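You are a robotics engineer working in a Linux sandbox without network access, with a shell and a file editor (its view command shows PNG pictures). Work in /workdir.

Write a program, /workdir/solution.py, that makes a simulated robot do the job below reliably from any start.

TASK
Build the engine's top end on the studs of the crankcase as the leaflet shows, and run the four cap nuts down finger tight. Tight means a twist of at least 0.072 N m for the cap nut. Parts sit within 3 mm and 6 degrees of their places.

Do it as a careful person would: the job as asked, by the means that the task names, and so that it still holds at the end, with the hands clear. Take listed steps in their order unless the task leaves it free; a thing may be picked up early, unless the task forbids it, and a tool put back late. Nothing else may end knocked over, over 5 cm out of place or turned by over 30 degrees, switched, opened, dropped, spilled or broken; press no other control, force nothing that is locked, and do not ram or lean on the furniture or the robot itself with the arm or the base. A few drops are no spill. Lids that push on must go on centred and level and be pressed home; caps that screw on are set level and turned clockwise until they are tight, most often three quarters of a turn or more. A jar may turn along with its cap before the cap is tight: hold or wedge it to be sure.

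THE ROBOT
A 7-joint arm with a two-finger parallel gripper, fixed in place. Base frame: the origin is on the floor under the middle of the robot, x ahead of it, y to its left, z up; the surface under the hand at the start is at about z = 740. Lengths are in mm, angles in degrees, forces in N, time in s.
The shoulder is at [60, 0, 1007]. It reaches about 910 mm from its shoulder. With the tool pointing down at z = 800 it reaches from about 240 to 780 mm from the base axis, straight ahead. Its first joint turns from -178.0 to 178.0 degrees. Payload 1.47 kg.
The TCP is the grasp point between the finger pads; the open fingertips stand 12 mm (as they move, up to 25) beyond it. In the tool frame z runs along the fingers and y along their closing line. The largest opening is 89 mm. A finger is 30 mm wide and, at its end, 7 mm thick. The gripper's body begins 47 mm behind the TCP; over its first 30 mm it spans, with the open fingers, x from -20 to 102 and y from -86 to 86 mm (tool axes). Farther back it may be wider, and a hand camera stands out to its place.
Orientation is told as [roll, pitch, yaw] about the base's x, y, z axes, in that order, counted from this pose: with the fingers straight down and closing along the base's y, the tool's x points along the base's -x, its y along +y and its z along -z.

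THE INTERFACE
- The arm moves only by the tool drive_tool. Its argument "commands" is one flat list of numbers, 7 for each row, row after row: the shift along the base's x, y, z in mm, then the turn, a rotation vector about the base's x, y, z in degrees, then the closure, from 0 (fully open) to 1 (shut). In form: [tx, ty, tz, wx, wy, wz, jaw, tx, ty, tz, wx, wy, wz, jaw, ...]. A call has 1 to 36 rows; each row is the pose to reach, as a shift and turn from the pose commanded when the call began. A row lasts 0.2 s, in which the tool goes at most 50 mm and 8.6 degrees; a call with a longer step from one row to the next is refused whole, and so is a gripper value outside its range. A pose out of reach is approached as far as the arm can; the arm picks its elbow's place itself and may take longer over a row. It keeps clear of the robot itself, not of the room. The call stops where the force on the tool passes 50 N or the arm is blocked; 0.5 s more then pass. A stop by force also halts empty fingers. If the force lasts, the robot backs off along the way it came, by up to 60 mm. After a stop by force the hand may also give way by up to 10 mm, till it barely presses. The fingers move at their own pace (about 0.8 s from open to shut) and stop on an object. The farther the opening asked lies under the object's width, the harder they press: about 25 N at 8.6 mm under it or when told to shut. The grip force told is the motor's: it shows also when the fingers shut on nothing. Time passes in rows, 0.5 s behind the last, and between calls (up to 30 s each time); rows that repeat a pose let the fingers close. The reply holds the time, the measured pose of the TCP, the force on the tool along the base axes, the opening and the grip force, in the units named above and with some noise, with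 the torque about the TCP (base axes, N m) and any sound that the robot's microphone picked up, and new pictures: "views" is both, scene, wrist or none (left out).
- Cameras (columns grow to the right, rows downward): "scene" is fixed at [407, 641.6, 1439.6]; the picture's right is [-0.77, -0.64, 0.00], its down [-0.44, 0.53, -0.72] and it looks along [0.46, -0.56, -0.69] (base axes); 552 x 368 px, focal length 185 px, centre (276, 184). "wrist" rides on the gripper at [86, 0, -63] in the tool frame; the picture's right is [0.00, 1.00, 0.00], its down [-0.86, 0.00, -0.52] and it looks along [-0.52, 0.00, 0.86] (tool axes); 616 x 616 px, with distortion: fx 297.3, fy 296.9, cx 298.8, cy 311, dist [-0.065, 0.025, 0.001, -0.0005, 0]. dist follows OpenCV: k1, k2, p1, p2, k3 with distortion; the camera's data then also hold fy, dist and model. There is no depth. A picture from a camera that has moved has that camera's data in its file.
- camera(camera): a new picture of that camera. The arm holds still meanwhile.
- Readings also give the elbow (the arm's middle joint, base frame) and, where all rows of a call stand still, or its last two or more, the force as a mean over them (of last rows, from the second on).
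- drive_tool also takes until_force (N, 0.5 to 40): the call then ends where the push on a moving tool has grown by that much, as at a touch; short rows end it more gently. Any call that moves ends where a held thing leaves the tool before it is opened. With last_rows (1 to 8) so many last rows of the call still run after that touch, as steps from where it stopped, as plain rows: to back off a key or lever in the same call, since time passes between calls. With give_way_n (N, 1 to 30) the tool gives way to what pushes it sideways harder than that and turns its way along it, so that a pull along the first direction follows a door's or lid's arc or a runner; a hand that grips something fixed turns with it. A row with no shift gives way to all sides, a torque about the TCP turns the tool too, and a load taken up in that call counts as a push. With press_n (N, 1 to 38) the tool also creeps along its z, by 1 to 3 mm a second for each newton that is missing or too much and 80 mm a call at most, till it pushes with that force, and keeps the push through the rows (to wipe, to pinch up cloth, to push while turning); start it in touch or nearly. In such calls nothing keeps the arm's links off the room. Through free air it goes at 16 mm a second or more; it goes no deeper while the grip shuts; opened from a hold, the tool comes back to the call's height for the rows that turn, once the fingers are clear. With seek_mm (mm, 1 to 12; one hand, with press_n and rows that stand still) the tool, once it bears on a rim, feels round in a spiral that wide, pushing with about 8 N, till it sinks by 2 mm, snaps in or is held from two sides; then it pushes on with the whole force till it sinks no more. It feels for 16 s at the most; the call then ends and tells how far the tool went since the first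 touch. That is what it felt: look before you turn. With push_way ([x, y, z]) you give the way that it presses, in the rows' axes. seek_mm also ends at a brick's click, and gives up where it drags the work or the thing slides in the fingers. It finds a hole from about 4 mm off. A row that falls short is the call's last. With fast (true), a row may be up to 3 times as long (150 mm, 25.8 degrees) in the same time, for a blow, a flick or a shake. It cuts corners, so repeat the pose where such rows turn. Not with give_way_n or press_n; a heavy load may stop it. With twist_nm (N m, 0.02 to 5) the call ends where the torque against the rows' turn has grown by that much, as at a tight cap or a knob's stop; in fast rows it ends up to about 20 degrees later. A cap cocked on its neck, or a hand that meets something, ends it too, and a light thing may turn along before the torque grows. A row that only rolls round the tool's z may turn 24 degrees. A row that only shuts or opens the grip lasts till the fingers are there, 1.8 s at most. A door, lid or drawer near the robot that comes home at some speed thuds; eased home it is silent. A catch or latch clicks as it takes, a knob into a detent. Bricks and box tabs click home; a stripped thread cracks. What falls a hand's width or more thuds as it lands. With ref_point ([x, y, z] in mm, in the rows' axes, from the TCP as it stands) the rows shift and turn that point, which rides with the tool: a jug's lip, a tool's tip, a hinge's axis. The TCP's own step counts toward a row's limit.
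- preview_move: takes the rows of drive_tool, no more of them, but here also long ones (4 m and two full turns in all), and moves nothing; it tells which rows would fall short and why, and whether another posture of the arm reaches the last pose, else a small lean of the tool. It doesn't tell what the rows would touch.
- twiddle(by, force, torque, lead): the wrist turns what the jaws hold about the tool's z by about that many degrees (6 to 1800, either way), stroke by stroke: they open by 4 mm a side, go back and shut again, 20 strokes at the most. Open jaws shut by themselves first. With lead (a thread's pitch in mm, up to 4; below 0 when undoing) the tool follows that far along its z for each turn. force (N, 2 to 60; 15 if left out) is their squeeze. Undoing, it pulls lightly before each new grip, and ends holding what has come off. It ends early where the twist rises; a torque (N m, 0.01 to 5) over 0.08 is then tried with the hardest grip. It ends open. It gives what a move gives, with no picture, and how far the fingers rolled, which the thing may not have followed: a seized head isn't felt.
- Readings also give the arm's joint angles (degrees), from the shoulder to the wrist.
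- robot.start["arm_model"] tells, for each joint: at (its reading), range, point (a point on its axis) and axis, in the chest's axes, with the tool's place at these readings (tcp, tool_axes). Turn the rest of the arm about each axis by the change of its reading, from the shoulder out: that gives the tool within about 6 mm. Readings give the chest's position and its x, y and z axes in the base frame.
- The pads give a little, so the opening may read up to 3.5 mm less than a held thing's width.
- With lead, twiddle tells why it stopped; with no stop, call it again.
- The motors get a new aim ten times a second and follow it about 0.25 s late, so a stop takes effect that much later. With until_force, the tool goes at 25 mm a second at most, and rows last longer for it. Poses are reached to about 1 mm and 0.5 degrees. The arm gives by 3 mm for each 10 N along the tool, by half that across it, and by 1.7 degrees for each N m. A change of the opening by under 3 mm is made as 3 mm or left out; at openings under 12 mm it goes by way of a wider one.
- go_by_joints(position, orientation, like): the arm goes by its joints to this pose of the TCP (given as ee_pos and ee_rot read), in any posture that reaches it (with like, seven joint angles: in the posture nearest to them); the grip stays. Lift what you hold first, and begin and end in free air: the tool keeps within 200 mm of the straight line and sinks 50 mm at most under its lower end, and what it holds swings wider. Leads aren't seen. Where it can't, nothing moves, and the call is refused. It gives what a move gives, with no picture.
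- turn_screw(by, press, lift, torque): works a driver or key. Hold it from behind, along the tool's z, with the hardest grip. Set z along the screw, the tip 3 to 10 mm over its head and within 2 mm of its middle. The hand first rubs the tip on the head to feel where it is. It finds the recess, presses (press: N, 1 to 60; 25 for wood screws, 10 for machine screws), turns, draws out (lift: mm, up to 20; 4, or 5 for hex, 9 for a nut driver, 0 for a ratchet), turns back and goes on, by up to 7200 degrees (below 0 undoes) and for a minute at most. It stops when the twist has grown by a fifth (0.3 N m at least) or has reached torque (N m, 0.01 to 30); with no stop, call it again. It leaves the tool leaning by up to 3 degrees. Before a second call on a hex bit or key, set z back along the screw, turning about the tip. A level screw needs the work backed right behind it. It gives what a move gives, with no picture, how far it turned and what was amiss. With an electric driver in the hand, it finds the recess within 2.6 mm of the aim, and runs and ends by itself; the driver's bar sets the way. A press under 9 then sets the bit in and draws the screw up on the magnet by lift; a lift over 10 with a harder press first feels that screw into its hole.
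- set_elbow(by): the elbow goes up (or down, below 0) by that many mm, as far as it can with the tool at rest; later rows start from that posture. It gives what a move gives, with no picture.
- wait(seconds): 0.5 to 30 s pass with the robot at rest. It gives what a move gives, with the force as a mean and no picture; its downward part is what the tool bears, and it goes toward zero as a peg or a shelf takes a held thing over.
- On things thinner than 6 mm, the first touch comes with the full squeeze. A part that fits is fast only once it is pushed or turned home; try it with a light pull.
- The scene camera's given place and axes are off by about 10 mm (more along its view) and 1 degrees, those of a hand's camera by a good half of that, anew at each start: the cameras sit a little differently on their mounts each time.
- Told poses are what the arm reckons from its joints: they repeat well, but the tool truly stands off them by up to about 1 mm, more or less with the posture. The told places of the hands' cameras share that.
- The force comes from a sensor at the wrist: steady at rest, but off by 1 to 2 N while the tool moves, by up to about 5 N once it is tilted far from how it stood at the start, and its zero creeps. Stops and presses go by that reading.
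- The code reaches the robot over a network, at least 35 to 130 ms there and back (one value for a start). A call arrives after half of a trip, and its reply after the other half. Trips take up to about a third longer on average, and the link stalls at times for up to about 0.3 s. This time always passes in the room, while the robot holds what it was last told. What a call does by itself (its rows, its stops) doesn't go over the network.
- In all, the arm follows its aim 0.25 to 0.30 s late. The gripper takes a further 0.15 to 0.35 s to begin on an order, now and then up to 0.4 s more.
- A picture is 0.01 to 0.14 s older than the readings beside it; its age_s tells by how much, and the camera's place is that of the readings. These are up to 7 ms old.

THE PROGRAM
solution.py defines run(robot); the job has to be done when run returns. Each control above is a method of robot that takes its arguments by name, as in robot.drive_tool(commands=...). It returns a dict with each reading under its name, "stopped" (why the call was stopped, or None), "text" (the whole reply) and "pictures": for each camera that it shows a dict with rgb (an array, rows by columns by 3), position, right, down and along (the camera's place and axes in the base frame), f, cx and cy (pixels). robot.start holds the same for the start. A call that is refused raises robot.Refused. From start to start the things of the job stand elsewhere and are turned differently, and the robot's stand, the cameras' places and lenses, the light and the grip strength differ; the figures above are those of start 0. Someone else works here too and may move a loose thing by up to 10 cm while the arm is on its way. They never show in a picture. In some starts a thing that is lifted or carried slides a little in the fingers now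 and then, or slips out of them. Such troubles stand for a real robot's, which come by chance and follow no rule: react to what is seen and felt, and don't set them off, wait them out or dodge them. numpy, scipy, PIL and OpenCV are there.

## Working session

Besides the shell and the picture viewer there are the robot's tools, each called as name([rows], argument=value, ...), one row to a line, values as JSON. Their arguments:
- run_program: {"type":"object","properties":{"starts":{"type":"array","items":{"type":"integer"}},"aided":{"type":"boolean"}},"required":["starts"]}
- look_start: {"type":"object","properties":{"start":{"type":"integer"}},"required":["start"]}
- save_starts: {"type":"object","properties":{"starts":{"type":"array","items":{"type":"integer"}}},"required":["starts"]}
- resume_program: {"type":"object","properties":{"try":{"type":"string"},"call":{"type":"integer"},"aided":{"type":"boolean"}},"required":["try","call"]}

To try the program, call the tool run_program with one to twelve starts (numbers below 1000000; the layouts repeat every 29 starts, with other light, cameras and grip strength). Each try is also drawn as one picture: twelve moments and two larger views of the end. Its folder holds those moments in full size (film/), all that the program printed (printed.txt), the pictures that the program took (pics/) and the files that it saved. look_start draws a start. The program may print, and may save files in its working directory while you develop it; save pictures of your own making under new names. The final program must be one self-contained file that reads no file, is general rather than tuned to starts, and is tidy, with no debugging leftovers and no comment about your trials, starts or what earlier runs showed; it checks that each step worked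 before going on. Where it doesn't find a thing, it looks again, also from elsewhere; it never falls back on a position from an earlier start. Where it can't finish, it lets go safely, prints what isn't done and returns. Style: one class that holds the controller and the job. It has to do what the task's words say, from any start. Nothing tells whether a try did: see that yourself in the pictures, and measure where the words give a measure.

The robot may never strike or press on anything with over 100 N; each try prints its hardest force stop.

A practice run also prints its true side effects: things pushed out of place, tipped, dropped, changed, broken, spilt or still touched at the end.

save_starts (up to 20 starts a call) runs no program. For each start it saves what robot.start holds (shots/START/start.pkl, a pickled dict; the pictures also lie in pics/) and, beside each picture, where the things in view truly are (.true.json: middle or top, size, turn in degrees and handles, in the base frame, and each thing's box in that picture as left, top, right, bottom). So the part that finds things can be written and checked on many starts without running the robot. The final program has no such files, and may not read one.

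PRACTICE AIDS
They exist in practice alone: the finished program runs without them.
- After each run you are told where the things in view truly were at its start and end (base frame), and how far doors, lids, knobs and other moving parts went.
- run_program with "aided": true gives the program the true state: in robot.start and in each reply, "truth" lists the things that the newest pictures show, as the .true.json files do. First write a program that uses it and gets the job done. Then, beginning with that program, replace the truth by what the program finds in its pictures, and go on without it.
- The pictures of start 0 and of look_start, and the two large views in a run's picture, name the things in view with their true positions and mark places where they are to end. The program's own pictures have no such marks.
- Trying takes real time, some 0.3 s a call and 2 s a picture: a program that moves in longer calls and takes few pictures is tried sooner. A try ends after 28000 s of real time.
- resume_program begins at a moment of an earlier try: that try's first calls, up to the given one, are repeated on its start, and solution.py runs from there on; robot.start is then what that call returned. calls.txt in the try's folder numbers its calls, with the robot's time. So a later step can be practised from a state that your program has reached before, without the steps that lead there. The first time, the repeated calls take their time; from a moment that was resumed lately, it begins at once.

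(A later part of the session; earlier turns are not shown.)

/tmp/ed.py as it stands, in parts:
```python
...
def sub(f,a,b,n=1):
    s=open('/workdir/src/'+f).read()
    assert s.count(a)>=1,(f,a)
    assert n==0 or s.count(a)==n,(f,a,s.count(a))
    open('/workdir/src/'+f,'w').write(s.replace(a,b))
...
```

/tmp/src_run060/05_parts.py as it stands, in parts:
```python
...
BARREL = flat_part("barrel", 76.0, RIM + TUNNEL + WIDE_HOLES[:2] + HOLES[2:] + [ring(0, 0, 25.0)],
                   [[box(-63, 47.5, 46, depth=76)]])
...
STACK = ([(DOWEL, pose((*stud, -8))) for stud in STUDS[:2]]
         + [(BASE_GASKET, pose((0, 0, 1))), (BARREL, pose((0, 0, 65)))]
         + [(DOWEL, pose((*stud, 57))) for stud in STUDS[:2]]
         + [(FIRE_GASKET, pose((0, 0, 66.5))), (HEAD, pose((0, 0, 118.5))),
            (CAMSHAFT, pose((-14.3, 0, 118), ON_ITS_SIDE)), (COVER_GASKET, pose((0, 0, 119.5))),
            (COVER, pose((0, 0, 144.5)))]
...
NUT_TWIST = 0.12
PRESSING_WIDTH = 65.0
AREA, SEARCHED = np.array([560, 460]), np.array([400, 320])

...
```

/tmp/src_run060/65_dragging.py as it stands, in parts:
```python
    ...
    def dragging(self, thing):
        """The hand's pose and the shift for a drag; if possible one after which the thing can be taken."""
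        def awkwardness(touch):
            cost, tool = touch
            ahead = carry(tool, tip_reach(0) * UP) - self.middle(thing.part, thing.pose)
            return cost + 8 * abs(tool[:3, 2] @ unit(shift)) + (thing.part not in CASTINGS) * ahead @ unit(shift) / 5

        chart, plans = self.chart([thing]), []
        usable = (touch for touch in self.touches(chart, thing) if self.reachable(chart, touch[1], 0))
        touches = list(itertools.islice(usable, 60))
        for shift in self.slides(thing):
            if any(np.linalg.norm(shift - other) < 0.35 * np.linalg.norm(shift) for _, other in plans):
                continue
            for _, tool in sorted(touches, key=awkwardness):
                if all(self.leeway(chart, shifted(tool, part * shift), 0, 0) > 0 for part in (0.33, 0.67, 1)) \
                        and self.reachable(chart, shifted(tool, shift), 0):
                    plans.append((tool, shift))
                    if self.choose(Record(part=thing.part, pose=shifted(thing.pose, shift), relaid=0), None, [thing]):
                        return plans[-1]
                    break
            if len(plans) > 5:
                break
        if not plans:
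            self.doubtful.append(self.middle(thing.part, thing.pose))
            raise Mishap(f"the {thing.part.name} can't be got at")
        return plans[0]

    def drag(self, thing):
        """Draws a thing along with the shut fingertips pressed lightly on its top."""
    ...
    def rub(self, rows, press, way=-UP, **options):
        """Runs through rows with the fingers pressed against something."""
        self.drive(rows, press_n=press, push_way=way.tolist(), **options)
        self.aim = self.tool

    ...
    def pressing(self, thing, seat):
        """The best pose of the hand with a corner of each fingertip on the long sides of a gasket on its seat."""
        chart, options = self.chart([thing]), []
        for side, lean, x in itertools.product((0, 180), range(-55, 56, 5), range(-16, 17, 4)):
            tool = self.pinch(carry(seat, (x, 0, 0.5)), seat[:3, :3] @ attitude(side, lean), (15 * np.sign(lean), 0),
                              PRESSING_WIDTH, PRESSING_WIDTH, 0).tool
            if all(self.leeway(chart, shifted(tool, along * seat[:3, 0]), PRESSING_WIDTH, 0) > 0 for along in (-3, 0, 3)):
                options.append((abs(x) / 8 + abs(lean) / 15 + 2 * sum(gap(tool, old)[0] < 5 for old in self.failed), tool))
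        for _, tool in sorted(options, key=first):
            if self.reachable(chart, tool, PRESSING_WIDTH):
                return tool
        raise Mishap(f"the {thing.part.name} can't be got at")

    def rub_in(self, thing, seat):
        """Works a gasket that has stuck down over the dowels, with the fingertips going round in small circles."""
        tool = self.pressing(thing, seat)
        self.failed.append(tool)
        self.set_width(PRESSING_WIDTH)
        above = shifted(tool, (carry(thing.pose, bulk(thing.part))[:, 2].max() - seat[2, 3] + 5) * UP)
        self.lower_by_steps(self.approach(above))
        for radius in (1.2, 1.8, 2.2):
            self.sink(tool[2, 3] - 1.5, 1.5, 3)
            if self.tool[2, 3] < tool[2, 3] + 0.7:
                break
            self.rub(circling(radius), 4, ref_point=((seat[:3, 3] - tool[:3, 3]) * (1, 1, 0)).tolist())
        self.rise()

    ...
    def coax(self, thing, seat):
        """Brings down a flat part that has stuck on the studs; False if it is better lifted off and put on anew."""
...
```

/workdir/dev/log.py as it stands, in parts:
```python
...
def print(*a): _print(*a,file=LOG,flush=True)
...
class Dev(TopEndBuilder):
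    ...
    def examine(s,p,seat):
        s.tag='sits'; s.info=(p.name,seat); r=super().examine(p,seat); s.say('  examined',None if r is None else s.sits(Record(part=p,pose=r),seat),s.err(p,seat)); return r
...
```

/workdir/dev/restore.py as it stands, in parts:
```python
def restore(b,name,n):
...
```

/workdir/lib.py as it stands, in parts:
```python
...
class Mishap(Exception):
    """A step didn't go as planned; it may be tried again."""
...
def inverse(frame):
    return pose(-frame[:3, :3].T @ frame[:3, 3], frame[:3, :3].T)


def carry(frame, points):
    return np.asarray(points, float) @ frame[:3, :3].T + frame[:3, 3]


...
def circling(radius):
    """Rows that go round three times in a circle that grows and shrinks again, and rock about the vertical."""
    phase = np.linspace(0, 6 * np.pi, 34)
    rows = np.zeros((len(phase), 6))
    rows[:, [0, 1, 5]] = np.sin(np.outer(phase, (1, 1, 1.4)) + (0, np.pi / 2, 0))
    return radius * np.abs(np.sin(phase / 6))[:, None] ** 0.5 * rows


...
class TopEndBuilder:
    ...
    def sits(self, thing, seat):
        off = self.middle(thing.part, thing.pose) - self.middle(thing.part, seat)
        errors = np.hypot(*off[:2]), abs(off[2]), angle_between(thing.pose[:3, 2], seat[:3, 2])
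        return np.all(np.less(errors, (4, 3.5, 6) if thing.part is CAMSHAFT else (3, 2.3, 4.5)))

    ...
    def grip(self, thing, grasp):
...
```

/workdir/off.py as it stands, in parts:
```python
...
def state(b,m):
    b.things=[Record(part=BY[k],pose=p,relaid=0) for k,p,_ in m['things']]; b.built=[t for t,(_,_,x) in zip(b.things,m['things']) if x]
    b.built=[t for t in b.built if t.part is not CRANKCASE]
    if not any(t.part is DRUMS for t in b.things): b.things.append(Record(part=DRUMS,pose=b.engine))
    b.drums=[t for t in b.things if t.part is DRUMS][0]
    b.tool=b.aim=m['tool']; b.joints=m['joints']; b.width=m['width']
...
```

```bash
cd /workdir && cat dev/restore.py; sed -n 250,275p runs/060_start219/moves.txt | cut -c1-150; sed -n 255,275p runs/060_start219/calls.txt | cut -c1-120; grep -l "fitted.* 11\.8\]" runs/*/log.txt
```

```text
def restore(b,name,n):
    D=pickle.load(open('/workdir/runs/%s/meta.pk'%name,'rb')); b.mount,b.told_axes,b.area,b.engine=D['mount'],D['told_axes'],D['area'],D['engine']
    b.arm=TopEndBuilder(Record(start=D['start'])).arm; b.shoulder=b.arm.points[0]
    b.to_cells=shifted(inverse(b.area),(*AREA,740.))
    b.ground,b.bench_top=pickle.load(open('/workdir/runs/%s/ground.pk'%name,'rb')); BY={p.name:p for p in list(TRUE)+[CRANKCASE,DRUMS]}
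    m=[m for m in D['meta'] if m['n']<=n][-1]; b.things=[Record(part=BY[k],pose=p,relaid=0) for k,p,_ in m['things']]; b.built=[t for t,(_,_,x) in zip(b.things,m['things']) if x and t.part is not CRANKCASE]
    if not any(t.part is DRUMS for t in b.things): b.things.append(Record(part=DRUMS,pose=b.engine))
    b.drums=[t for t in b.things if t.part is DRUMS][0]
    pickle.dump((b.ground,b.bench_top),open('ground.pk','wb')); b.jaw=max(0,1-b.width/FULL_OPEN); b.scans=1; b.snap(); b.balance_colours([b.expose(cv2.imread(f)[:,:,::-1]) for f in sorted(__import__('glob').glob('/workdir/runs/%s/pics/*_wrist.png'%name))[4:12]])
def which(robot,runs):
    import glob
    for f in sorted(glob.glob('/workdir/runs/%s_start*/meta.pk'%runs)):
        if np.allclose(pickle.load(open(f,'rb'))['start']['ee_pos'],robot.start['ee_pos'],atol=.5): return f.split('/')[-2]
237 drive_tool 1 {'views': 'wrist'} t 427.0 [423.3, -195.8, 848.7] [-0.2, 0.3, 72.8] F [-0.16, 0.13, 0.49] w 37.7 0.0 q [-50.1, -0.4, 21.8, 138.9, -0.
238 drive_tool 5 {'until_force': 6} t 428.6 [422.5, -196.1, 824.0] [0.0, 0.2, 72.3] F [-0.2, 0.1, 0.5] w 37.7 0.1 q [-49.8, 3.2, 21.4, 139.9, -2.2, 37
239 drive_tool 1 {} t 429.4 [422.8, -196.2, 824.5] [0.0, 0.2, 72.3] F [-0.22, -0.01, 0.46] w 37.7 0.0 q [-49.8, 3.1, 21.4, 139.8, -2.2, 37.2, 81.0]
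240 drive_tool 1 {} t 430.6 [422.8, -196.3, 824.9] [0.0, 0.2, 72.3] F [-0.29, 0.33, 0.71] w 25.5 27.4 q [-49.8, 3.1, 21.4, 139.8, -2.2, 37.2, 81.0]
241 drive_tool 2 {} t 431.6 [422.8, -196.3, 824.9] [0.0, 0.2, 72.3] F [-0.13, 0.67, 0.97] w 25.5 28.0 q [-49.8, 3.1, 21.4, 139.8, -2.2, 37.2, 81.1]
242 drive_tool 6 {'until_force': 20} t 433.4 [423.0, -195.8, 849.6] [0.0, 0.1, 72.3] F [-0.3, -0.1, -7.1] w 25.5 28.0 q [-49.5, -0.4, 21.2, 138.7, 0.0
243 drive_tool 4 {} t 434.8 [423.5, -196.1, 874.3] [0.0, 0.1, 72.3] F [-0.2, 0.1, -7.1] w 25.5 27.2 q [-49.2, -3.5, 20.9, 137.1, 1.5, 46.1, 78.2]
244 drive_tool 2 {} t 435.8 [422.7, -196.0, 924.2] [0.1, 0.1, 72.3] F [0.0, 0.0, -6.8] w 25.5 28.3 q [-55.1, -8.8, 26.0, 133.0, 4.6, 55.1, 75.7]
245 drive_tool 7 {} t 437.9 [422.5, -196.5, 1099.0] [0.0, 0.1, 72.3] F [0.0, -0.1, -7.1] w 25.5 28.1 q [-53.9, -13.7, 22.0, 108.5, 5.0, 84.3, 74.7]
246 drive_tool 11 {} t 440.8 [563.4, 49.3, 1098.9] [-0.1, 0.0, 89.9] F [-0.1, 0.5, -7.0] w 25.5 28.2 q [-31.6, 7.5, 40.7, 88.3, -4.9, 85.9, 99.2]
247 drive_tool 1 {'views': 'wrist'} t 441.6 [563.9, 49.1, 1099.0] [0.0, 0.2, 89.9] F [-0.05, -0.17, -6.9] w 25.5 28.0 q [-31.4, 7.8, 40.7, 88.0, -5.2,
248 drive_tool 1 {} t 442.5 [564.3, 47.8, 1100.2] [0.3, -0.1, 89.3] F [0.1, -0.3, -7.3] w 25.5 28.0 q [-31.4, 8.1, 40.5, 87.4, -5.1, 86.7, 99.8]
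249 drive_tool 2 {} t 443.5 [564.6, 48.1, 1086.0] [0.2, -0.1, 89.3] F [-0.1, 0.0, -6.9] w 25.5 27.9 q [-31.6, 7.6, 40.3, 90.2, -4.8, 84.2, 99.6]
250 drive_tool 1 {} t 444.3 [564.5, 48.2, 1086.2] [0.2, -0.1, 89.4] F [-0.2, 0.0, -7.0] w 25.5 27.9 q [-31.6, 7.6, 40.3, 90.2, -4.8, 84.2, 99.6]
251 drive_tool 1 {} t 445.1 [563.5, 48.8, 1085.8] [0.2, -0.1, 89.4] F [-0.1, 0.1, -6.9] w 25.5 27.3 q [-31.6, 7.4, 40.3, 90.5, -4.7, 84.1, 99.6]
252 drive_tool 15 {'until_force': 5} t 448.6 [563.8, 48.8, 1056.8] [0.2, -0.1, 89.4] F [-0.3, 0.0, -7.0] w 25.5 27.5 q [-31.6, 6.9, 39.8, 95.7, -4.3, 
253 drive_tool 20 {'until_force': 5} t 453.2 [563.2, 48.8, 958.8] [0.3, -0.1, 89.4] F [-0.1, 0.0, -7.0] w 25.5 28.2 q [-34.6, 9.8, 42.6, 109.3, -7.2, 
254 drive_tool 7 {'until_force': 5} t 455.2 [563.2, 48.7, 949.3] [0.2, -0.1, 89.3] F [0.1, 0.3, -6.6] w 25.5 28.1 q [-34.4, 10.3, 42.4, 110.4, -7.6, 6
255 drive_tool 1 {} t 456.4 [563.6, 48.6, 949.2] [0.2, -0.1, 89.3] F [-0.3, 0.13, -2.26] w 35.1 0.0 q [-34.3, 10.4, 42.3, 110.3, -7.7, 62.4, 101.8]
256 drive_tool 2 {} t 457.4 [563.4, 48.6, 948.9] [0.2, -0.1, 89.3] F [-0.26, 0.05, 0.24] w 35.1 0.2 q [-34.3, 10.5, 42.3, 110.3, -7.7, 62.4, 101.8]
257 drive_tool 4 {} t 458.8 [562.7, 48.7, 974.3] [0.2, -0.1, 89.3] F [-0.3, 0.0, -0.3] w 35.1 0.0 q [-34.3, 8.8, 42.2, 107.7, -6.3, 66.1, 100.8]
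258 drive_tool 1 {} t 459.6 [563.2, 48.5, 999.6] [0.2, -0.1, 89.3] F [-0.1, 0.0, 0.1] w 35.1 0.1 q [-34.1, 7.8, 42.0, 104.4, -5.4, 70.0, 100.2]
259 drive_tool 3 {} t 460.9 [562.8, 48.2, 1073.8] [0.3, -0.2, 89.3] F [-0.4, 0.0, 0.0] w 35.1 0.1 q [-32.9, 7.1, 41.4, 92.8, -4.5, 82.1, 99.5]
260 drive_tool 2 {} t 461.9 [530.0, 9.8, 1056.4] [-0.1, 1.3, 88.9] F [-0.6, 0.0, 0.1] w 35.1 0.1 q [-36.9, -2.4, 37.9, 104.4, 0.2, 77.4, 92.0]
261 drive_tool 1 {'views': 'wrist'} t 462.6 [529.9, 9.8, 1056.6] [-0.1, 1.4, 89.0] F [-0.16, -0.11, 0.27] w 35.1 0.1 q [-36.9, -2.4, 37.8, 104.4, 0.1,
262 drive_tool 1 {} t 463.6 [529.4, 9.6, 1081.3] [-0.1, 1.4, 88.9] F [-0.4, 0.0, 0.1] w 35.1 0.0 q [-36.6, -2.3, 37.5, 100.2, 0.0, 81.6, 92.0]
255 456.4 s drive_tool
256 457.4 s drive_tool
257 458.8 s drive_tool
258 459.6 s drive_tool
259 460.9 s drive_tool
260 461.9 s drive_tool
261 462.6 s drive_tool
262 463.6 s drive_tool
263 466.8 s drive_tool
264 468.4 s go_by_joints
265 470.0 s drive_tool
266 470.7 s drive_tool
267 472.5 s drive_tool
268 477.5 s drive_tool
269 481.5 s drive_tool
270 482.2 s drive_tool
271 487.4 s drive_tool
272 488.2 s drive_tool
273 488.9 s drive_tool
274 492.7 s drive_tool
275 494.0 s go_by_joints
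runs/041_start77/log.txt
```

```bash
cd /workdir && cat > /tmp/e2.py <<'EOF'
import sys; sys.path.insert(0,'/tmp')
from ed import *
sub('65_dragging.py', "on the long sides of a gasket on its seat.", "on the long sides of a flat part on its seat.")
sub('65_dragging.py', '"""Works a gasket that has stuck down over the dowels, with the fingertips going round in small circles."""\n        tool = self.pressing(thing, seat)',
 '"""Works a flat part that has stuck down onto its seat, with the fingertips on it going round in small circles."""\n        tool, press = self.pressing(thing, seat), 4 if thing.part.tint else 14')
sub('65_dragging.py', "self.rub(circling(radius), 4, ref_point", "self.rub(circling(radius + (press - 4) * ARM_GIVE), press, ref_point")
sub('65_dragging.py', """        else:
            raise Mishap(f"the {thing.part.name} can't be got at")
        self.grip(thing, grasp)
        start = self.aim""", """        else:
            self.rub_in(thing, seat)
            return
        self.grip(thing, grasp)
        start = self.aim""")
sub('05_parts.py', "PRESSING_WIDTH = 65.0\n", "PRESSING_WIDTH, ARM_GIVE = 65.0, 0.15\n")
EOF
python3 /tmp/e2.py; cat > dev/x2.py <<'EOF'
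def run(robot):
    cv2.setNumThreads(1)
    b=Dev(robot); restore(b,'060_start219',261)
    seat=b.engine@STACK[3][1]
    t=next(t for t in b.things if t.part is BARREL)
    for k in range(4):
        F=b.examine(BARREL,seat); t.pose=F
        if b.sits(t,seat): print('SITS'); break
        try: b.coax(t,seat)
        except Exception: print(traceback.format_exc()); break
EOF
./mk.sh log.py restore.py x2.py; cat > /tmp/t6.py <<'EOF'
import sys; sys.path.insert(0,'/workdir'); sys.path.insert(0,'/tmp')
from off import *
b=run('060_start219')
m=b.M[-1]; state(b,m)
t=[t for t in b.things if t.part is BARREL][0]; seat=b.engine@STACK[3][1]
T=b.pressing(t,seat); print(carry(inverse(b.engine),T[:3,3]),T[2,:3])
EOF
python3 /tmp/t6.py
```

```text
[11.52  0.   89.07] [-0.82  0.   -0.57]
```

resume_program(try="060_start219", call=259, aided=true)

```text
start 219: the program ran to its end; ended at 522 s after 28 calls; force stops 0; side effects: none; picture: runs/061_start219/film.png
truly, at the start (base frame, mm): new cylinder barrel middle [394.0, -178.0, 778.0], turned -107.0 degrees; new cylinder head middle [527.0, -153.0, 766.0], turned -77.0 degrees; finned cam cover middle [647.0, -94.0, 752.0], turned 79.0 degrees; base gasket middle [351.0, 316.0, 753.0], turned -91.0 degrees; fire ring gasket middle [463.0, 313.0, 753.0], turned -91.0 degrees; cover gasket middle [577.0, 311.0, 753.0], turned -92.0 degrees; hollow dowel middle [312.0, 181.0, 748.0], turned -146.0 degrees; hollow dowel middle [652.0, 52.0, 748.0], turned 88.0 degrees; new camshaft middle [497.0, 207.0, 755.0], turned -137.0 degrees; cap nut middle [582.0, 312.0, 746.0], turned 41.0 degrees; cap nut middle [373.0, 60.0, 760.0], turned 150.0 degrees; cap nut middle [330.0, 255.0, 760.0],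 turned 140.0 degrees; cap nut middle [391.0, -274.0, 748.0], turned 53.0 degrees; spark plug box middle [415.0, -375.0, 750.0], turned -6.0 degrees; dowel block middle [380.0, 57.0, 749.0], turned -90.0 degrees
truly, at the end (base frame, mm): new cylinder barrel middle [530.0, 58.0, 867.0], turned -90.0 degrees; new cylinder head middle [527.0, -153.0, 766.0], turned -77.0 degrees; finned cam cover middle [647.0, -94.0, 752.0], turned 79.0 degrees; base gasket middle [530.0, 62.0, 841.0], turned -90.0 degrees; fire ring gasket middle [463.0, 313.0, 753.0], turned -91.0 degrees; cover gasket middle [577.0, 311.0, 753.0], turned -92.0 degrees; hollow dowel middle [312.0, 181.0, 748.0], turned -146.0 degrees; new camshaft middle [497.0, 207.0, 755.0], turned -137.0 degrees; cap nut middle [582.0, 312.0, 746.0], turned 41.0 degrees; cap nut middle [373.0, 60.0, 760.0], turned 150.0 degrees; cap nut middle [483.0, -293.0, 748.0], turned -29.0 degrees; cap nut middle [391.0, -274.0, 748.0], turned 53.0 degrees; dowel block middle [380.0, 57.0, 749.0], turned -90.0 degrees; gasket rest middle [463.0, 313.0, 746.0], turned -91.0 degrees; top end leaflet middle [846.0, -54.0, 873.0], turned -100.0 degrees
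```

```bash
cd /workdir && cat runs/061_start219/log.txt | cut -c1-200; cut -c1-170 runs/061_start219/moves.txt | tail -22 | grep -v "^t:"
```

```text
 472   fitted 0.92 [ 0.6  0.2 11.6] tilt 1.1
 472   examined False true-est [-0.6 -0.4 12. ] tilt 1/0 yaw 0.1
 472   SHAKE
 472   pressing z 929.1 lean 55
      #16 drive z940.1 F[-0.3, 0.1, 0.9] w65.5 stopped in row 7: the force on the tool changed by as much as was asked; the commanded pose now lies on the row's line, as far along as the tool got {"jo
 498   rubbed [ 11.8   0.4 100.1] -> [ 13.3   0.7 100.5] [-5.1 -1.2 15.3]
      #18 drive z940.2 F[-0.2, 0.5, 0.1] w65.2 stopped in row 1: the force on the tool changed by as much as was asked; the commanded pose now lies on the row's line, as far along as the tool got {"jo
 507   rubbed [ 11.9   0.4 100.2] -> [10.9  2.5 88.5] [ 0.6  1.8 13.1]
      #20 drive z928.6 F[0.0, 0.4, 1.0] w65.2 stopped in row 1: the force on the tool changed by as much as was asked; the commanded pose now lies on the row's line, as far along as the tool got {"joi
 522   fitted 0.90 [ 0.  -0.   0.4] tilt 0.2
 522   examined True true-est [-0.6 -0.4  0. ] tilt 0/0 yaw 0.1
SITS
20 drive_tool 1 {'until_force': 3} t 508.2 [531.7, 38.5, 928.6] [-0.1, -55.3, 90.2] F [0.0, 0.4, 1.0] w 65.2 0.8 q [-7.8, 15.4, -11.1, 115.3, 54.7, 81.7, 45.8]
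ee_pos: [531.7, 38.5, 928.6]
ee_rot: [-0.1, -55.3, 90.2]
wrist_force: [0.0, 0.4, 1.0]
ft_torque: [-0.04, 0.05, 0.01]
gripper_width: 65.2
gripper_force: 0.8
joint angles: [-7.8, 15.4, -11.1, 115.3, 54.7, 81.7, 45.8]
elbow: [185.0, -27.2, 1276.1]
joints allow a turn about the tool's z of: [130.0, -220.0]
chest position: [-0.1, -0.2, 1006.9]
chest axes: [[1.0, 0.0, 0.0], [0.0, 1.0, 0.0], [0.0, 0.0, 1.0]]
stopped in row 1: the force on the tool changed by as much as was asked; the commanded pose now lies on the row's line, as far along as the tool got
21 drive_tool 4 {} t 509.7 [529.7, 38.3, 953.0] [-0.2, -55.2, 90.2] F [-0.4, 0.3, 0.1] w 65.2 0.0 q [-7.9, 12.8, -11.3, 114.7, 53.7, 83.4, 48.3]
22 drive_tool 3 {} t 510.9 [529.9, 37.8, 1028.1] [-0.2, -55.1, 90.1] F [-0.2, 0.4, 0.0] w 65.2 0.0 q [-8.2, 7.5, -11.6, 109.7, 51.9, 89.7, 56.4]
23 drive_tool 2 {} t 512.0 [530.4, 37.8, 1077.6] [-0.2, -55.0, 90.0] F [-0.3, 0.5, -0.2] w 65.2 0.0 q [-8.5, 5.4, -11.8, 104.9, 51.4, 94.1, 61.8]
24 drive_tool 9 {} t 514.6 [530.6, 9.4, 1057.2] [-0.3, 1.5, 89.9] F [-0.2, -0.3, 0.5] w 65.2 0.0 q [3.8, -1.9, -1.9, 104.3, -1.6, 77.4, 92.4]
25 drive_tool 1 {'views': 'wrist'} t 515.3 [530.7, 9.3, 1056.9] [-0.2, 1.5, 89.9] F [-0.29, 0.05, 0.38] w 65.2 0.1 q [3.8, -1.9, -1.9, 104.3, -1.6, 77.4, 92.3]
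26 drive_tool 10 {} t 518.9 [530.1, 137.2, 1075.3] [-0.8, 61.3, 89.6] F [0.1, 0.1, 0.6] w 65.2 0.2 q [33.5, 25.8, 7.9, 79.6, -50.7, 115.5, 126.7]
27 drive_tool 4 {} t 521.1 [530.1, 138.0, 976.7] [-0.5, 61.4, 89.8] F [0.0, 0.3, 0.7] w 65.2 0.1 q [32.7, 29.9, 7.6, 88.3, -48.1, 106.4, 136.1]
28 drive_tool 1 {'views': 'wrist'} t 521.9 [530.2, 137.9, 976.6] [-0.5, 61.4, 89.8] F [0.05, 0.32, 0.55] w 65.2 0.0 q [32.7, 29.9, 7.6, 88.3, -48.1, 106.4, 136.1]
```

```bash
cd /workdir && for s in 203 211 213; do echo "=== $s"; grep -v "^ *#" runs/060_start$s/log.txt | grep -B4 -A7 "trying again" | cut -c1-130; done
```

```text
=== 203
 848   locate cover [270, 149, 25] r569 moved 0.6 
 848   take cover lean -0 roll -0 open 58 cost 0.6 seat 
 858   confirm 0.89 [-0.3  0.4  0. ] 
 867   held w44.1
the cover has left the fingers; trying again
 929 stock bk0.93 rk0.85 cr0.96 ct0.92 ct0.89 ct0.91 ct0.82
 946   locate cover [250, 140, 25] r559 moved 0.5 
 946   take cover lean 0 roll -0 open 58 cost 0.8 seat 
 955   confirm 0.85 [-0.1 -0.2  0.1] 
the cover has left the fingers; trying again
1026 stock bk0.99 rk0.77 cr0.98 ct0.93 ct0.92 ct0.92 ct0.90
1043   locate cover [220, 110, 25] r527 moved 0.9 
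1043   take cover lean 0 roll 0 open 58 cost 0.8 seat 
1054   confirm 0.88 [-0.4 -0.2  0. ] 
1064   held w44.1
1069   inspect [ 0.8  0.1 -0.3] [-0.4  1.6 -0.2] 
1079   lowered to +5.6 [ 1.2  1.9 -1.7]
--
1553   locate cap nut [-272, 133, 0] r724 moved 0.0 
1553   take cap nut lean -0 roll 0 open 26 cost 7.4 PARK 
1571   confirm 0.94 [-0.5 -0.2 -0.2] 
1581   held w13.7
the cap nut has left the fingers; trying again
1643 stock bk0.97 rk0.78 ct0.91 ct0.91
1661   locate cap nut [188, 109, 0] r525 moved 0.2 
1661   take cap nut lean -0 roll 0 open 26 cost 0.0 seat 
1672   confirm 0.95 [-0.2 -0.2  0. ] 
1681   held w12.2
1686   inspect [0. 0. 0.] [0. 0. 0.] 
1854   tight at +0.1
=== 211
 595   parked cap nut [336, -136, 0] r450
 616   locate fire ring gasket [-243, -22, 14] r522 moved 0.6 
 616   take fire ring gasket lean -45 roll -0 open 84 cost 3.4 seat 
 635   confirm 0.91 [0.  0.6 0. ] 
the fire ring gasket has left the fingers; trying again
 696 stock bk0.97 rk0.79 hd0.94 cr0.98 ft0.91 ct0.96 ct0.91 ct0.89 ct0.87 ct0.71
 730 stock bk0.97 rk0.67 hd0.98 cr0.97 ft0.91 ct0.96 ct0.68 ct0.92 ct0.89 ct0.89 ct0.87
 755   locate fire ring gasket [-285, -29, 14] r539 moved 0.7 
 755   take fire ring gasket lean 39 roll 0 open 84 cost 5.5 seat 
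 768   confirm 0.83 [ 0.2 -0.3  0.2] 
 777   held w74.0
 783   inspect [0. 0. 0.] [0. 0. 0.] 
--
2045   locate cap nut [207, -76, 0] r429 moved 3.1 
2045   take cap nut lean -0 roll 0 open 26 cost 0.0 seat 
2055   confirm 0.93 [-0.2  0.2  0. ] 
2064   held w12.0
the cap nut has left the fingers; trying again
2128 stock bk0.98 rk0.74 ct0.89
2144   locate cap nut [121, -15, 0] r461 moved 0.2 
2144   take cap nut lean -0 roll 0 open 26 cost 0.4 seat 
2157   confirm 0.95 [0.2 0.5 0. ] 
2166   held w13.5
2173   inspect [0. 0. 0.] [0. 0. 0.] 
2349   tight at -1.3
=== 213
 206   locate dowel [-222, 169, 0] r695 moved 1.0 
 206   take dowel lean 30 roll 0 open 23 cost 4.7 seat 
 224   confirm 0.68 [-0.   1.2  0. ] 
 234   held w9.9
the dowel has left the fingers; trying again
 292 stock bk0.89 rk0.71 bl0.77 hd0.95 cr0.88 bt0.86 ft0.86 ct0.90 ct0.56 ct0.86 ct0.82 ct0.80 ct0.73 dl0.68 dl0.59 dl0.45
 334   locate dowel [-150, 169, 0] r672 moved 0.1 
 334   take dowel lean 30 roll 0 open 23 cost 4.6 seat 
 348   confirm 0.51 [-0.4  0.1 -0.1] 
 358   held w9.9
 364   inspect [0. 0. 0.] [0. 0. 0.] 
 376   lowered to +0.2 [ 0.2 -0.1 -0.1]
--
 596   lowered to +0.1 [ 0.6  0.2 -0.1]
 609   fitted 0.83 [0. 0. 2.] tilt 0.0
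 609   examined True 
 609 == dowel #291 real 824
the dowel is not where it was seen; trying again
 712 stock bk0.89 rk0.68 hd0.91 cr0.87 ft0.85 ct0.87 ct0.63 ct0.84 ct0.86 ct0.82 ct0.75 dl0.57
 748   locate dowel [-101, 317, 5] r807 moved 16.5 
 748   take dowel lean 35 roll 0 open 22 cost 4.1 seat 
 766   confirm 0.35 [ 2.9 -0.7 -0.3] 
 775   held w9.9
 789   inspect [0. 0. 0.] [0. 0. 0.] 
 801   lowered to +0.4 [0.5 0.4 0.4]
--
1058   locate cap nut [-240, 35, 14] r579 moved 0.6 
1058   take cap nut lean -0 roll 0 open 26 cost 7.0 PARK 
1074   confirm 0.83 [1. 0. 0.] 
1084   held w13.3
the cap nut has left the fingers; trying again
1147 stock bk0.88 rk0.79 cr0.86 ct0.91 ct0.86 ct0.82 ct0.72
1173 stock bk0.97 rk0.72 cr0.90 ct0.93 ct0.88 ct0.86 ct0.81 ct0.73
1193   locate cover gasket [-233, 63, 13] r602 moved 0.4 
1193   take cover gasket lean -0 roll -0 open 84 cost 1.9 seat 
1209   confirm 0.89 [-0.5  0.   0.1] 
1218   held w73.7
1224   inspect [0. 0. 0.] [0. 0. 0.] 
--
1844   parked cap nut [196, -92, 0] r424
1863   locate cap nut [196, -92, 0] r424 moved 0.2 
1863   take cap nut lean -0 roll 0 open 26 cost 0.1 seat 
1880   confirm 0.87 [-1.8  0.2 -1.8] 
the cap nut has left the fingers; trying again
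1954 stock bk0.89 rk0.74 ct0.84 ct0.71
1977   locate cap nut [206, -89, 8] r430 moved 0.3 
1977   take cap nut lean 15 roll 0 open 27 cost 10.7 PARK 
1990   confirm 0.73 [-0.5 -0.8  0. ] 
2000   held w15.7
2024   parked cap nut [209, -88, 3] r433
2041   locate cap nut [212, -88, 0] r434 moved 4.2 
--
2272   take cap nut lean -0 roll 0 open 26 cost 2.2 seat 
2290   confirm 0.78 [ 2.  -1.   0.8] 
2300   held w11.3
2305   inspect [0. 0. 0.] [0. 0. 0.] 
the cap nut has left the fingers; trying again
2365 stock bk0.82 rk0.79
2392 stock bk0.97 rk0.79 ct0.80
2588   tight at +3.5
2600   fitted 0.82 [-0.5 -0.2  0. ] tilt 0.0
2600   examined True 
2600 == recheck #1012
2631   tight at -0.2
```

```bash
cd /workdir && grep -c "examined None" runs/05[04]*/log.txt runs/060*/log.txt | grep -v ":0"; grep -h -B8 "examined None" runs/05[04]*/log.txt runs/060*/log.txt | cut -c1-110 | head -70
```

```text
runs/054_start172/log.txt:2
runs/054_start185/log.txt:1
1983 stock bk0.99 rk0.77 ct0.87
1996   fitted 0.00 [0. 0. 0.] tilt 0.0
2000   fitted 0.00 [0. 0. 0.] tilt 0.0
2000   fitted 0.00 [0. 0. 0.] tilt 0.0
2005   fitted 0.00 [0. 0. 0.] tilt 0.0
2005   fitted 0.00 [0. 0. 0.] tilt 0.0
2006   fitted 0.00 [0. 0. 0.] tilt 0.0
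2006   fitted 0.00 [0. 0. 0.] tilt 0.0
2006   examined None 
--
2194 stock bk0.99 rk0.80 ct0.88
2208   fitted 0.00 [0. 0. 0.] tilt 0.0
2212   fitted 0.00 [0. 0. 0.] tilt 0.0
2212   fitted 0.00 [0. 0. 0.] tilt 0.0
2216   fitted 0.00 [0. 0. 0.] tilt 0.0
2216   fitted 0.00 [0. 0. 0.] tilt 0.0
2218   fitted 0.00 [0. 0. 0.] tilt 0.0
2218   fitted 0.00 [0. 0. 0.] tilt 0.0
2218   examined None 
--
1072 stock bk0.98 rk0.70 cr0.88 ct0.88 ct0.62 ct0.89 ct0.81 ct0.78 ct0.71
1091   fitted 0.40 [ 0.3  0.2 -0.5] tilt 3.8
1096   fitted 0.39 [ 0.1  0.3 41.8] tilt 4.2
1096   fitted 0.43 [ 1.1  0.2 -1. ] tilt 2.5
1100   fitted 0.40 [-0.5  0.5 -0.5] tilt 1.4
1100   fitted 0.38 [ 0.4  0.1 16.4] tilt 4.9
1102   fitted 0.41 [1.1 0.4 7.3] tilt 4.4
1102   fitted 0.40 [-0.3  0.2 12.4] tilt 6.1
1102   examined None 
```

```bash
cd /workdir && cat src/50_finding.py
```

```text
    # ------------------------------------------------------------------ finding things

    def showing(self, views, point, relief, most=4):
        """The views that show a point best."""
        over = np.r_[point[:2], max(point[2] + 8, self.lookup(relief, point))]
        good = [view for view in views if self.rectify(view, point[None])[1][0]
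                and self.in_sight(relief, view.eye[:3, 3], over)]
        return sorted(good, key=lambda view: np.linalg.norm(view.eye[:3, 3] - point))[:most]

    def zone_grid(self, zone, level, step):
        return self.lattice(shifted(zone.frame, level * UP), *zone.half, step)

    def blend_views(self, views, grid, relief, measure):
        """The mean of a measure of the views' shades over a grid; the steeper a view, the more it counts."""
        total, count, coarse = 0, 1e-3, grid[::4, ::4]
        for view in views:
            shades, seen = self.rectify(view, grid)
            eye = view.eye[:3, 3]
            weight = unit(eye - coarse)[..., 2] ** 6 * (0.02 + self.in_sight(relief, eye, coarse))
            weight = cv2.resize(weight, seen.shape[::-1]) * cv2.erode(seen.astype(np.uint8), disc(3))
            total, count = total + weight * measure(shades), count + weight
        return total / count

    def spot_flat(self, views, zone, relief, part):
        """Looks for the lines of a part's top face among the edges seen at that height."""
        def directions(image):
            doubled = np.sum((cv2.Sobel(image, -1, 1, 0) + 1j * cv2.Sobel(image, -1, 0, 1)) ** 2, -1)
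            return doubled / (np.abs(doubled) + 8)

        grid = self.zone_grid(zone, part.height + (RACK.height if part.tint else 0), 2)
        field = self.blend_views(views, grid, relief, directions)
        field = cv2.GaussianBlur(field.real, (0, 0), 0.7) + 1j * cv2.GaussianBlur(field.imag, (0, 0), 0.7)
        size = [fft.next_fast_len(length + 80) for length in field.shape]
        spectrum = fft.fft2(field.astype(np.complex64), size)
        points, tangents = part.lines[:, 0] + 1j * part.lines[:, 1], part.lines[:, 3] + 1j * part.lines[:, 4]
        best, yaws = np.zeros(field.shape), np.zeros(field.shape)
        for yaw in np.arange(0, 360, 240 / np.abs(points).max()):
            turn = np.exp(1j * np.radians(yaw))
            pattern, cells = np.zeros(size, np.complex64), np.round(points * turn / 2)
            np.add.at(pattern, (cells.imag.astype(int), cells.real.astype(int)), -(tangents * turn) ** 2 / len(points))
            score = fft.ifft2(spectrum * fft.fft2(pattern).conj()).real[:len(field), :field.shape[1]]
            yaws[score > best] = yaw
            best = np.maximum(best, score)
        return [(best[top], pose(grid[top], zone.frame[:3, :3]) @ flat(0, 0, 0, yaws[top]))
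                for top in peaks(best, 8, 0.08)[:5]]

    def spot_patches(self, views, zone, relief, part):
        """Looks for small patches of a part's metal; the guesses have it on its side."""
        guesses, grids = [], [self.zone_grid(zone, level, 2) for level in ((7, 19) if part is NUT else (5, 15))]
        if part is NUT and self.built:
            grids.append(grids[0] + (self.lookup(relief, grids[0]) - self.bench)[..., None] * UP)
        for grid in grids:
            metal = self.blend_views(views, grid, relief, METALS[part]) * self.open_to(part, relief, grid)
            score = cv2.GaussianBlur(metal, (0, 0), 1.5) - 2 * cv2.GaussianBlur(metal, (0, 0), 7)
            guesses += [(score[top], pose(grid[top], ON_ITS_SIDE) @ pose(-part.height / 2 * UP))
                        for top in peaks(score, 5, 0.1)]
        return guesses

    def open_to(self, part, relief, points):
        """Where metal that is seen may be the part's: many of the known things are as grey as a dowel."""
        return (part is not DOWEL) | (self.lookup(relief, points) < points[..., 2] - 1.3)

    def spot_bores(self, views, zone, relief, part):
        """Looks for a bright rim round a dark bore, a dowel's height over whatever can bear it."""
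        def rims(shades):
            light = light_of(shades)
            around = np.sort([np.roll(light, step, (0, 1)) for step in np.int32(ring(0, 0, 4.2)[::2, :2].round())], 0)
            return np.clip(around[1] - cv2.blur(light, (3, 3)), 0, 0.6)

        guesses = []
        for level in (0, 8, 12.5):
            grid = self.zone_grid(zone, level + part.height, 1)
            bears = np.abs(self.lookup(relief, grid) - self.bench - level) < 3
            score = self.blend_views(views, grid, relief, rims) * cv2.dilate(bears.astype(np.uint8), disc(2))
            guesses += [(score[top], pose(grid[top] - part.height * UP)) for top in peaks(score, 6, 0.06)]
        return guesses

    def spot_bands(self, views, zone, relief, part):
        """Looks for the camshaft's four bright bands and its black sprocket."""
        spots = [[(x, y, 0) for x in part.profile[:, 0].reshape(-1, 2).mean(1)] for y in (-5, 0, 5)]
        guesses = []
        for level in (23, 33):
            grid = self.zone_grid(zone, level, 1.5)
            light = cv2.blur(self.blend_views(views, grid, relief, light_of), (2, 2))
            best, yaws = np.zeros(light.shape), np.zeros(light.shape)
            for yaw in range(0, 360, 6):
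                steps = np.int32(np.round(carry(flat(0, 0, 0, yaw), spots) / 1.5))
                score = self.banding(np.mean([[np.roll(light, -step[1::-1], (0, 1)) for step in row]
                                              for row in steps], 0))
                yaws[score > best] = yaw
                best = np.maximum(best, score)
            best *= self.lookup(relief, grid) < self.bench + 20
            guesses += [(best[top], pose(grid[top] - 8 * UP, zone.frame[:3, :3] @ spin((0, 0, yaws[top])) @ ON_ITS_SIDE))
                        for top in peaks(best, 8, 0.05)]
        return guesses

    @staticmethod
    def banding(levels):
        """How much the camshaft's bands stand out, from the light on each of its nine sections."""
        bands, gaps = levels[2::2], levels[1::2]
        steps = np.minimum(bands - gaps, np.concatenate([bands[:-1] - gaps[1:], bands[-1:] - gaps[-1:]]))
        return np.minimum(0.5 * (bands.min(0) - levels[0]), steps.min(0) + steps.mean(0))

    def light(self, view, points):
        return light_of(self.rectify(view, points)[0])

    def contrast(self, views, part, frame):
        """How clearly a dowel's bore or the camshaft's bands show."""
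        def light(view, points):
            return self.light(view, carry(frame, points))

        results = []
        for view in views:
            eye = carry(inverse(frame), view.eye[:3, 3])
            if part is DOWEL:
                rim, bore = (light(view, ring(0, 0, radius, DOWEL.height * (eye[2] > 0))[:, :3]) for radius in (4.2, 1))
                results.append(0.5 * (np.percentile(rim, 25) - bore.mean()))
            else:
                z, radius = part.profile.reshape(-1, 2, 2).mean(1).T
                levels = np.array([light(view, np.c_[np.outer(radius, bearing(heading(eye) + turn)[:2]), z])
                                   for turn in range(-50, 51, 20)])
                results.append(self.banding(np.r_[np.sort(levels[:, 0])[1], levels[:, 1:].mean(0)]))
        return np.percentile(results, 70)

    def sheen(self, views, frame):
        """How much a bright streak along a dowel stands out from both its flanks."""
        streaks = []
        for view in views:
            side = heading(carry(inverse(frame), view.eye[:3, 3]))
            skin = [[5 * bearing(side + turn) + z * UP for z in range(4, 13, 2)] for turn in range(-75, 76, 15)]
            light = np.median(self.light(view, carry(frame, skin)), 1)
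            streaks.append(np.max(light - np.maximum(np.minimum.accumulate(light), np.minimum.accumulate(light[::-1])[::-1])))
        return np.mean(streaks)

    def gasket_tint(self, views, frame):
        """The colour of a gasket's two long sides."""
        spots = carry(frame, [(x, y, 0) for x in range(-14, 15, 4) for y in (-33, 33)])
        samples = [tint_of(shades)[seen] for shades, seen in (self.rectify(view, spots) for view in views)]
        return np.median(np.vstack(samples + [np.zeros((1, 2))]), 0)

    def lined(self, views, part, frame):
        """Whether a gasket's colour shows round its rim; the grey one is darker than the metal under it."""
        spots = carry(frame, RIM_BAND)
        shades = np.vstack([shades[seen] for shades, seen in (self.rectify(view, spots) for view in views)])
        alike = np.linalg.norm(tint_of(shades) - part.tint, axis=1) < 0.2
        return np.sum(alike & ((light_of(shades) < 4.5) | (part is not FIRE_GASKET))) > 0.4 * len(shades)

    def weigh(self, views, part, guess, relief):
        """A thing fitted near a guess; its score tells how well the pictures bear it out."""
        if part is NUT:
            return self.weigh_patch(views, part, guess, relief)
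        if part is DOWEL and lying(guess):
            thing = self.weigh_patch(views, part, guess, relief)
            thing.pose = self.fit_part(views, part, thing.pose, (1.5, 1.5, 1, 3, 3, 8), (3, 2, 2))[0]
            thing.score *= min(self.sheen(views, thing.pose) / 0.42, 1)
            return thing
        if part is DOWEL:
            frame, score = self.fit_part(views, part, guess, (2, 2, 0.7, 2, 2, 2), (3, 2, 2))
        elif part is CAMSHAFT:
            frame, score = self.fit_camshaft(views, guess, (3, 3, 4, 8, 8, 4))
        else:
            frame, score = self.fit_part(views, part, guess, (3, 3, 1.5, 1, 1, 4))
        if part.tint and np.linalg.norm(self.gasket_tint(views, frame) - part.tint) > 0.25:
            score = 0.0
        if part in CASTINGS and frame[2, 3] < self.bench + part.height - 6:
            score = 0.0
        if part.profile is not None:
            score *= np.clip(self.contrast(views, part, frame) / 0.25, 0, 1)
        return Record(part=part, pose=frame, score=score, relaid=0)

    def fit_camshaft(self, views, guess, slack):
        """The camshaft's bands look alike from both ends; its black sprocket tells which way round it lies."""
        def sprocket_shade(frame):
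            samples = (self.rectify(view, carry(frame, SPROCKET))[0].max(-1) for view in views)
            return np.prod([np.percentile(shades, 35) for shades in samples])

        frame, share = self.fit_part(views, CAMSHAFT, guess, slack)
        if sprocket_shade(frame @ END_FOR_END) < sprocket_shade(frame):
            return self.fit_part(views, CAMSHAFT, frame @ END_FOR_END, slack)
        return frame, share

    def weigh_patch(self, views, part, guess, relief):
        """Tries the ways a small part can rest round the guess's middle against its metal in the pictures."""
        middle = self.middle(part, guess)
        overlap = self.metal_overlap(views, part, middle, relief)
        supports = self.lookup(relief, middle + ring(0, 0, 4)[:, :3])

        def placed(tilt, values):
            return pose(middle + values[:3], spin((0, 0, 8 * values[3])) @ spin((0, tilt, 0))) @ pose(-part.height / 2 * UP)

        def tried(tilt, values, steps):
            def rate(trial):
                frame = placed(tilt, trial)
                aloft = np.abs(carry(frame, bulk(part))[:, 2].min() - supports).min()
                return overlap(frame) - 0.012 * (2.5 if tilt == NUT_LEANING else aloft)

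            return *climb(rate, values, np.eye(4)[:4 if tilt % 180 else 3], steps), tilt

        def turned(tilt):
            return max((tried(tilt, centred + (0, 0, 0, yaw / 8), (1,)) for yaw in range(0, 360, 45)), key=first)[1]

        uneven = np.ptp(self.lookup(relief, middle + ring(0, 0, 10)[:, :3])) > 3
        tilts = (NUT_LYING, 0, 180) + (NUT_LEANING,) * bool(uneven) if part is NUT else (90,)
        centred = tried(0, np.zeros(4), (3, 1.5))[1]
        starts = [(tilt, turned(tilt) if tilt % 180 else centred) for tilt in tilts]
        if part is NUT and self.on_stud(middle):
            starts = [(0, centred + (0, 0, lift, 0)) for lift in (0, 3, 6)]
        score, values, tilt = max((tried(*start, (1, 0.5, 0.5, 0.25)) for start in starts), key=first)
        return Record(part=part, pose=placed(tilt, values), score=score, relaid=0)

    def metal_overlap(self, views, part, middle, relief):
        """A function that tells how well a part at a pose covers the metal that is seen at it and close round it."""
        cloud, large = bulk(part), part in CASTINGS
        pieces = HULLS[part] if large else [cloud[cloud[:, 2] < 2], cloud[np.hypot(cloud[:, 0], cloud[:, 1]) < 7]]
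        level, grain = (self.bench, 2.8) if large else (middle[2], 0.5)
        patches = []
        for view in views:
            centre = self.project(view, middle)
            step = grain * view.lens[0, 0] / carry(inverse(view.eye), middle)[2]
            pixels = centre + step * np.moveaxis(np.mgrid[-36:37, -36:37][::-1], 0, -1)
            rays = self.sight_lines(view, pixels).reshape(*pixels.shape[:2], 3) @ view.eye[:3, :3].T
            points = view.eye[:3, 3] + rays * (level - view.eye[2, 3]) / rays[..., 2:]
            metal = METALS[part](self.shades(view, pixels)) * self.open_to(part, relief, points)
            if large:
                metal = cv2.morphologyEx(np.float32(metal), cv2.MORPH_OPEN, disc(1))
                metal = np.maximum(metal, ndimage.binary_erosion(ndimage.binary_fill_holes(metal > 0.5)))
            seen = self.unhidden(view, pixels) & (part is NUT or self.in_sight(relief, view.eye[:3, 3], points))
            patches.append((view, centre, step, metal, seen))

        def overlap(frame):
            shared, either = 0, 200 * large + 1e-6
            for view, centre, step, metal, seen in patches:
                shape = np.zeros(metal.shape, np.uint8)
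                for piece in pieces:
                    pixels = (self.project(view, carry(frame, piece)) - centre) / step + 36
                    cv2.fillConvexPoly(shape, cv2.convexHull(np.int32(16 * pixels + 0.5)), 255, cv2.LINE_AA, 4)
                near = seen * np.minimum(cv2.blur(shape, (29, 29)) / 40, 1)
                shared += np.sum(near * np.minimum(shape / 255, metal))
                either += np.sum(near * np.maximum(shape / 255, metal))
            return shared / either

        return overlap

    def find_fitted(self, views, part, seat):
        """The score and pose of a part that is on its seat or has stuck over it."""
        entry = self.entry_height(part, seat)
        if part is NUT:
            nut = self.weigh_patch(views, part, seat, np.full_like(self.ground, seat[2, 3]))
            return nut.score, nut.pose
        if part is DOWEL:
            frames = [shifted(seat, lift * UP) for lift in range(-2, 12)]
            return max(((self.rim_glint(views, frame), frame) for frame in frames), key=first)
        slack = (2, 2, 4, 5, 5, 3)
        if part is CAMSHAFT:
            fits = [self.fit_camshaft(views, shifted(seat, lift * UP), slack) for lift in (0, 6, 12)]
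        else:
            fits = [self.fit_part(views, part, shifted(seat, lift * UP), slack) for lift in np.arange(0, entry, 7)]
        return max(((share * (not part.tint or self.lined(views, part, frame)), frame) for frame, share in fits), key=first)

    def rim_glint(self, views, frame):
        """How clearly the bright rim of a dowel shows round a stud."""
        results = []
        for view in views:
            side = heading(carry(inverse(frame), view.eye[:3, 3]))
            arc = np.array([bearing(side + turn) for turn in range(-100, 101, 20)])
            rim, wall, stud = (self.light(view, carry(frame, radius * arc + (DOWEL.height + z) * UP))
                               for radius, z in ((4.3, -1), (5, -4.5), (3, 2.5)))
            results.append(5 * np.clip(rim - np.maximum(wall, stud), -0.1, 0.3).mean())
        return np.mean(results)

    def detect(self, views, part, zone, count=1, anew=None):
        """Up to `count` things of a kind in a zone, besides the known ones; one of those may be sought anew."""
        relief, found = self.relief([anew]), []
        spotters = {NUT: [self.spot_patches], DOWEL: [self.spot_bores, self.spot_patches], CAMSHAFT: [self.spot_bands]}
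        guesses = [sorted(spot(views, zone, relief, part), key=first, reverse=True)[:14]
                   for spot in spotters.get(part, [self.spot_flat])]
        for promise, guess in itertools.chain(*guesses):
            near = self.showing(views, self.middle(part, guess), relief)
            if len(near) > (part.profile is not None) and np.linalg.norm((guess[:3, 3] - self.shoulder)[:2]) < FARTHEST:
                thing = self.weigh(near, part, guess, relief)
                thing.score -= 0.15 * (len(near) == 1)
                doubts = sum(np.linalg.norm(place - self.middle(part, thing.pose)) < 10 for place in self.doubtful)
                doubts += 0.7 * (part is DOWEL and lying(guess))
                found.append((thing.score + promise / 2 - 0.3 * doubts, thing))
        chosen = []
        for _, thing in sorted(found, key=first, reverse=True):
            others = [self.middle(part, other.pose) for other in chosen + self.things
                      if other.part is part and other is not anew]
            apart = all(np.linalg.norm((self.middle(part, thing.pose) - other)[:2]) > 11 for other in others)
            if apart and thing.score > part.least:
                chosen.append(thing)
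        return chosen[:count]

    @staticmethod
    def middle(part, frame):
        return carry(frame, (0, 0, 0 if part.profile is None else part.profile[[0, -1], 0].mean()))
```

```bash
cd /workdir && cat > /tmp/st.py <<'EOF'
import glob,re,collections,numpy as np,sys
S=collections.defaultdict(list); N=collections.defaultdict(list)
for f in sorted(sum([glob.glob('runs/%s*/log.txt'%r) for r in sys.argv[1:]],[])):
    part=None; cur=[]
    for l in open(f):
        m=re.match(r' *\d+ == (.*?) #',l)
        if m: part=m[1]
        m=re.match(r' *\d+ +fitted ([\d.-]+) \[(.*?)\]',l)
        if m: cur.append((float(m[1]),[float(x) for x in m[2].split()]))
        if 'examined' in l:
            if 'True' in l: S[part].append(cur[-1][0]); N[part].append((len(cur),*cur[-1][1]))
            cur=[]
for p in S:
    n=np.array(N[p]); print(p,len(S[p]),np.round(np.sort(S[p])[:6],2),'looks',np.bincount(n[:,0].astype(int)),'dz',np.percentile(n[:,3],[0,5,50,95,100]).round(1),'dxy max',np.hypot(n[:,1],n[:,2]).max().round(1))
EOF
python3 /tmp/st.py 050 054 060; grep -v "^ *#" runs/060_start217/log.txt | grep -B6 -A12 "dowel has stuck" | cut -c1-130
```

```text
dowel 130 [0.36 0.47 0.48 0.53 0.54 0.56] looks [  0 129   1] dz [-2.  -1.   0.   1.5  2. ] dxy max 0.0
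base gasket 33 [0.56 0.58 0.58 0.59 0.61 0.61] looks [ 0 33] dz [-0.9 -0.3  0.1  0.5  0.7] dxy max 0.8
barrel 32 [0.64 0.73 0.75 0.77 0.82 0.82] looks [ 0 32] dz [-0.6 -0.2  0.4  1.1  1.4] dxy max 1.1
fire ring gasket 32 [0.65 0.65 0.66 0.69 0.72 0.73] looks [ 0 32] dz [-1.1 -0.6  0.2  1.1  1.9] dxy max 1.0
head 31 [0.67 0.71 0.74 0.83 0.84 0.84] looks [ 0 31] dz [-0.6 -0.4  0.5  1.6  2.1] dxy max 1.1
camshaft 30 [0.51 0.55 0.55 0.55 0.56 0.57] looks [ 0 30] dz [-1.3 -1.   0.3  1.5  1.8] dxy max 2.2
cover gasket 29 [0.73 0.77 0.77 0.78 0.79 0.8 ] looks [ 0 29] dz [-0.7 -0.2  0.3  1.1  1.6] dxy max 2.3
cover 29 [0.7  0.71 0.72 0.72 0.73 0.73] looks [ 0 29] dz [-0.8 -0.6  0.4  1.   1. ] dxy max 1.1
cap nut 111 [0.77 0.77 0.78 0.79 0.79 0.79] looks [  0 111] dz [-0.7  0.   0.   0.   0.5] dxy max 1.2
 480   confirm 0.86 [-0.8 -0.5 -0.2] 
 490   held w10.1
 495   inspect [0. 0. 0.] [0. 0. 0.] 
 508   lowered to +0.0 [ 0.  -0.4  0.1]
 521   fitted 0.70 [0. 0. 9.] tilt 0.0
 521   examined False 
the dowel has stuck over its seat; trying again
 521   take dowel lean 24 roll 0 open 23 cost 5.6 seat 
 546   held w10.1
 550   inspect [0. 0. 0.] [0. 0. 0.] 
 571   lowered to -16.8 [-0.9 -2.1  4.1]
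 585   fitted 0.71 [0. 0. 9.] tilt 0.0
 585   examined False 
the dowel has stuck over its seat; trying again
 585   take dowel lean 24 roll 0 open 23 cost 5.6 seat 
 611   held w10.1
 615   inspect [0. 0. 0.] [0. 0. 0.] 
 626   lowered to -0.7 [-0.7 -0.7  0.2]
 640   fitted 0.82 [0. 0. 1.] tilt 0.0
 640   examined True 
 640 == dowel #330 real 837
 656   locate dowel [125, -100, 0] r428 moved 0.5 
 656   take dowel lean -0 roll 0 open 23 cost 1.5 seat 
 678   confirm 0.79 [-0.6 -0.2 -0.2] 
 687   held w10.1
 692   inspect [0. 0. 0.] [0. 0. 0.] 
```

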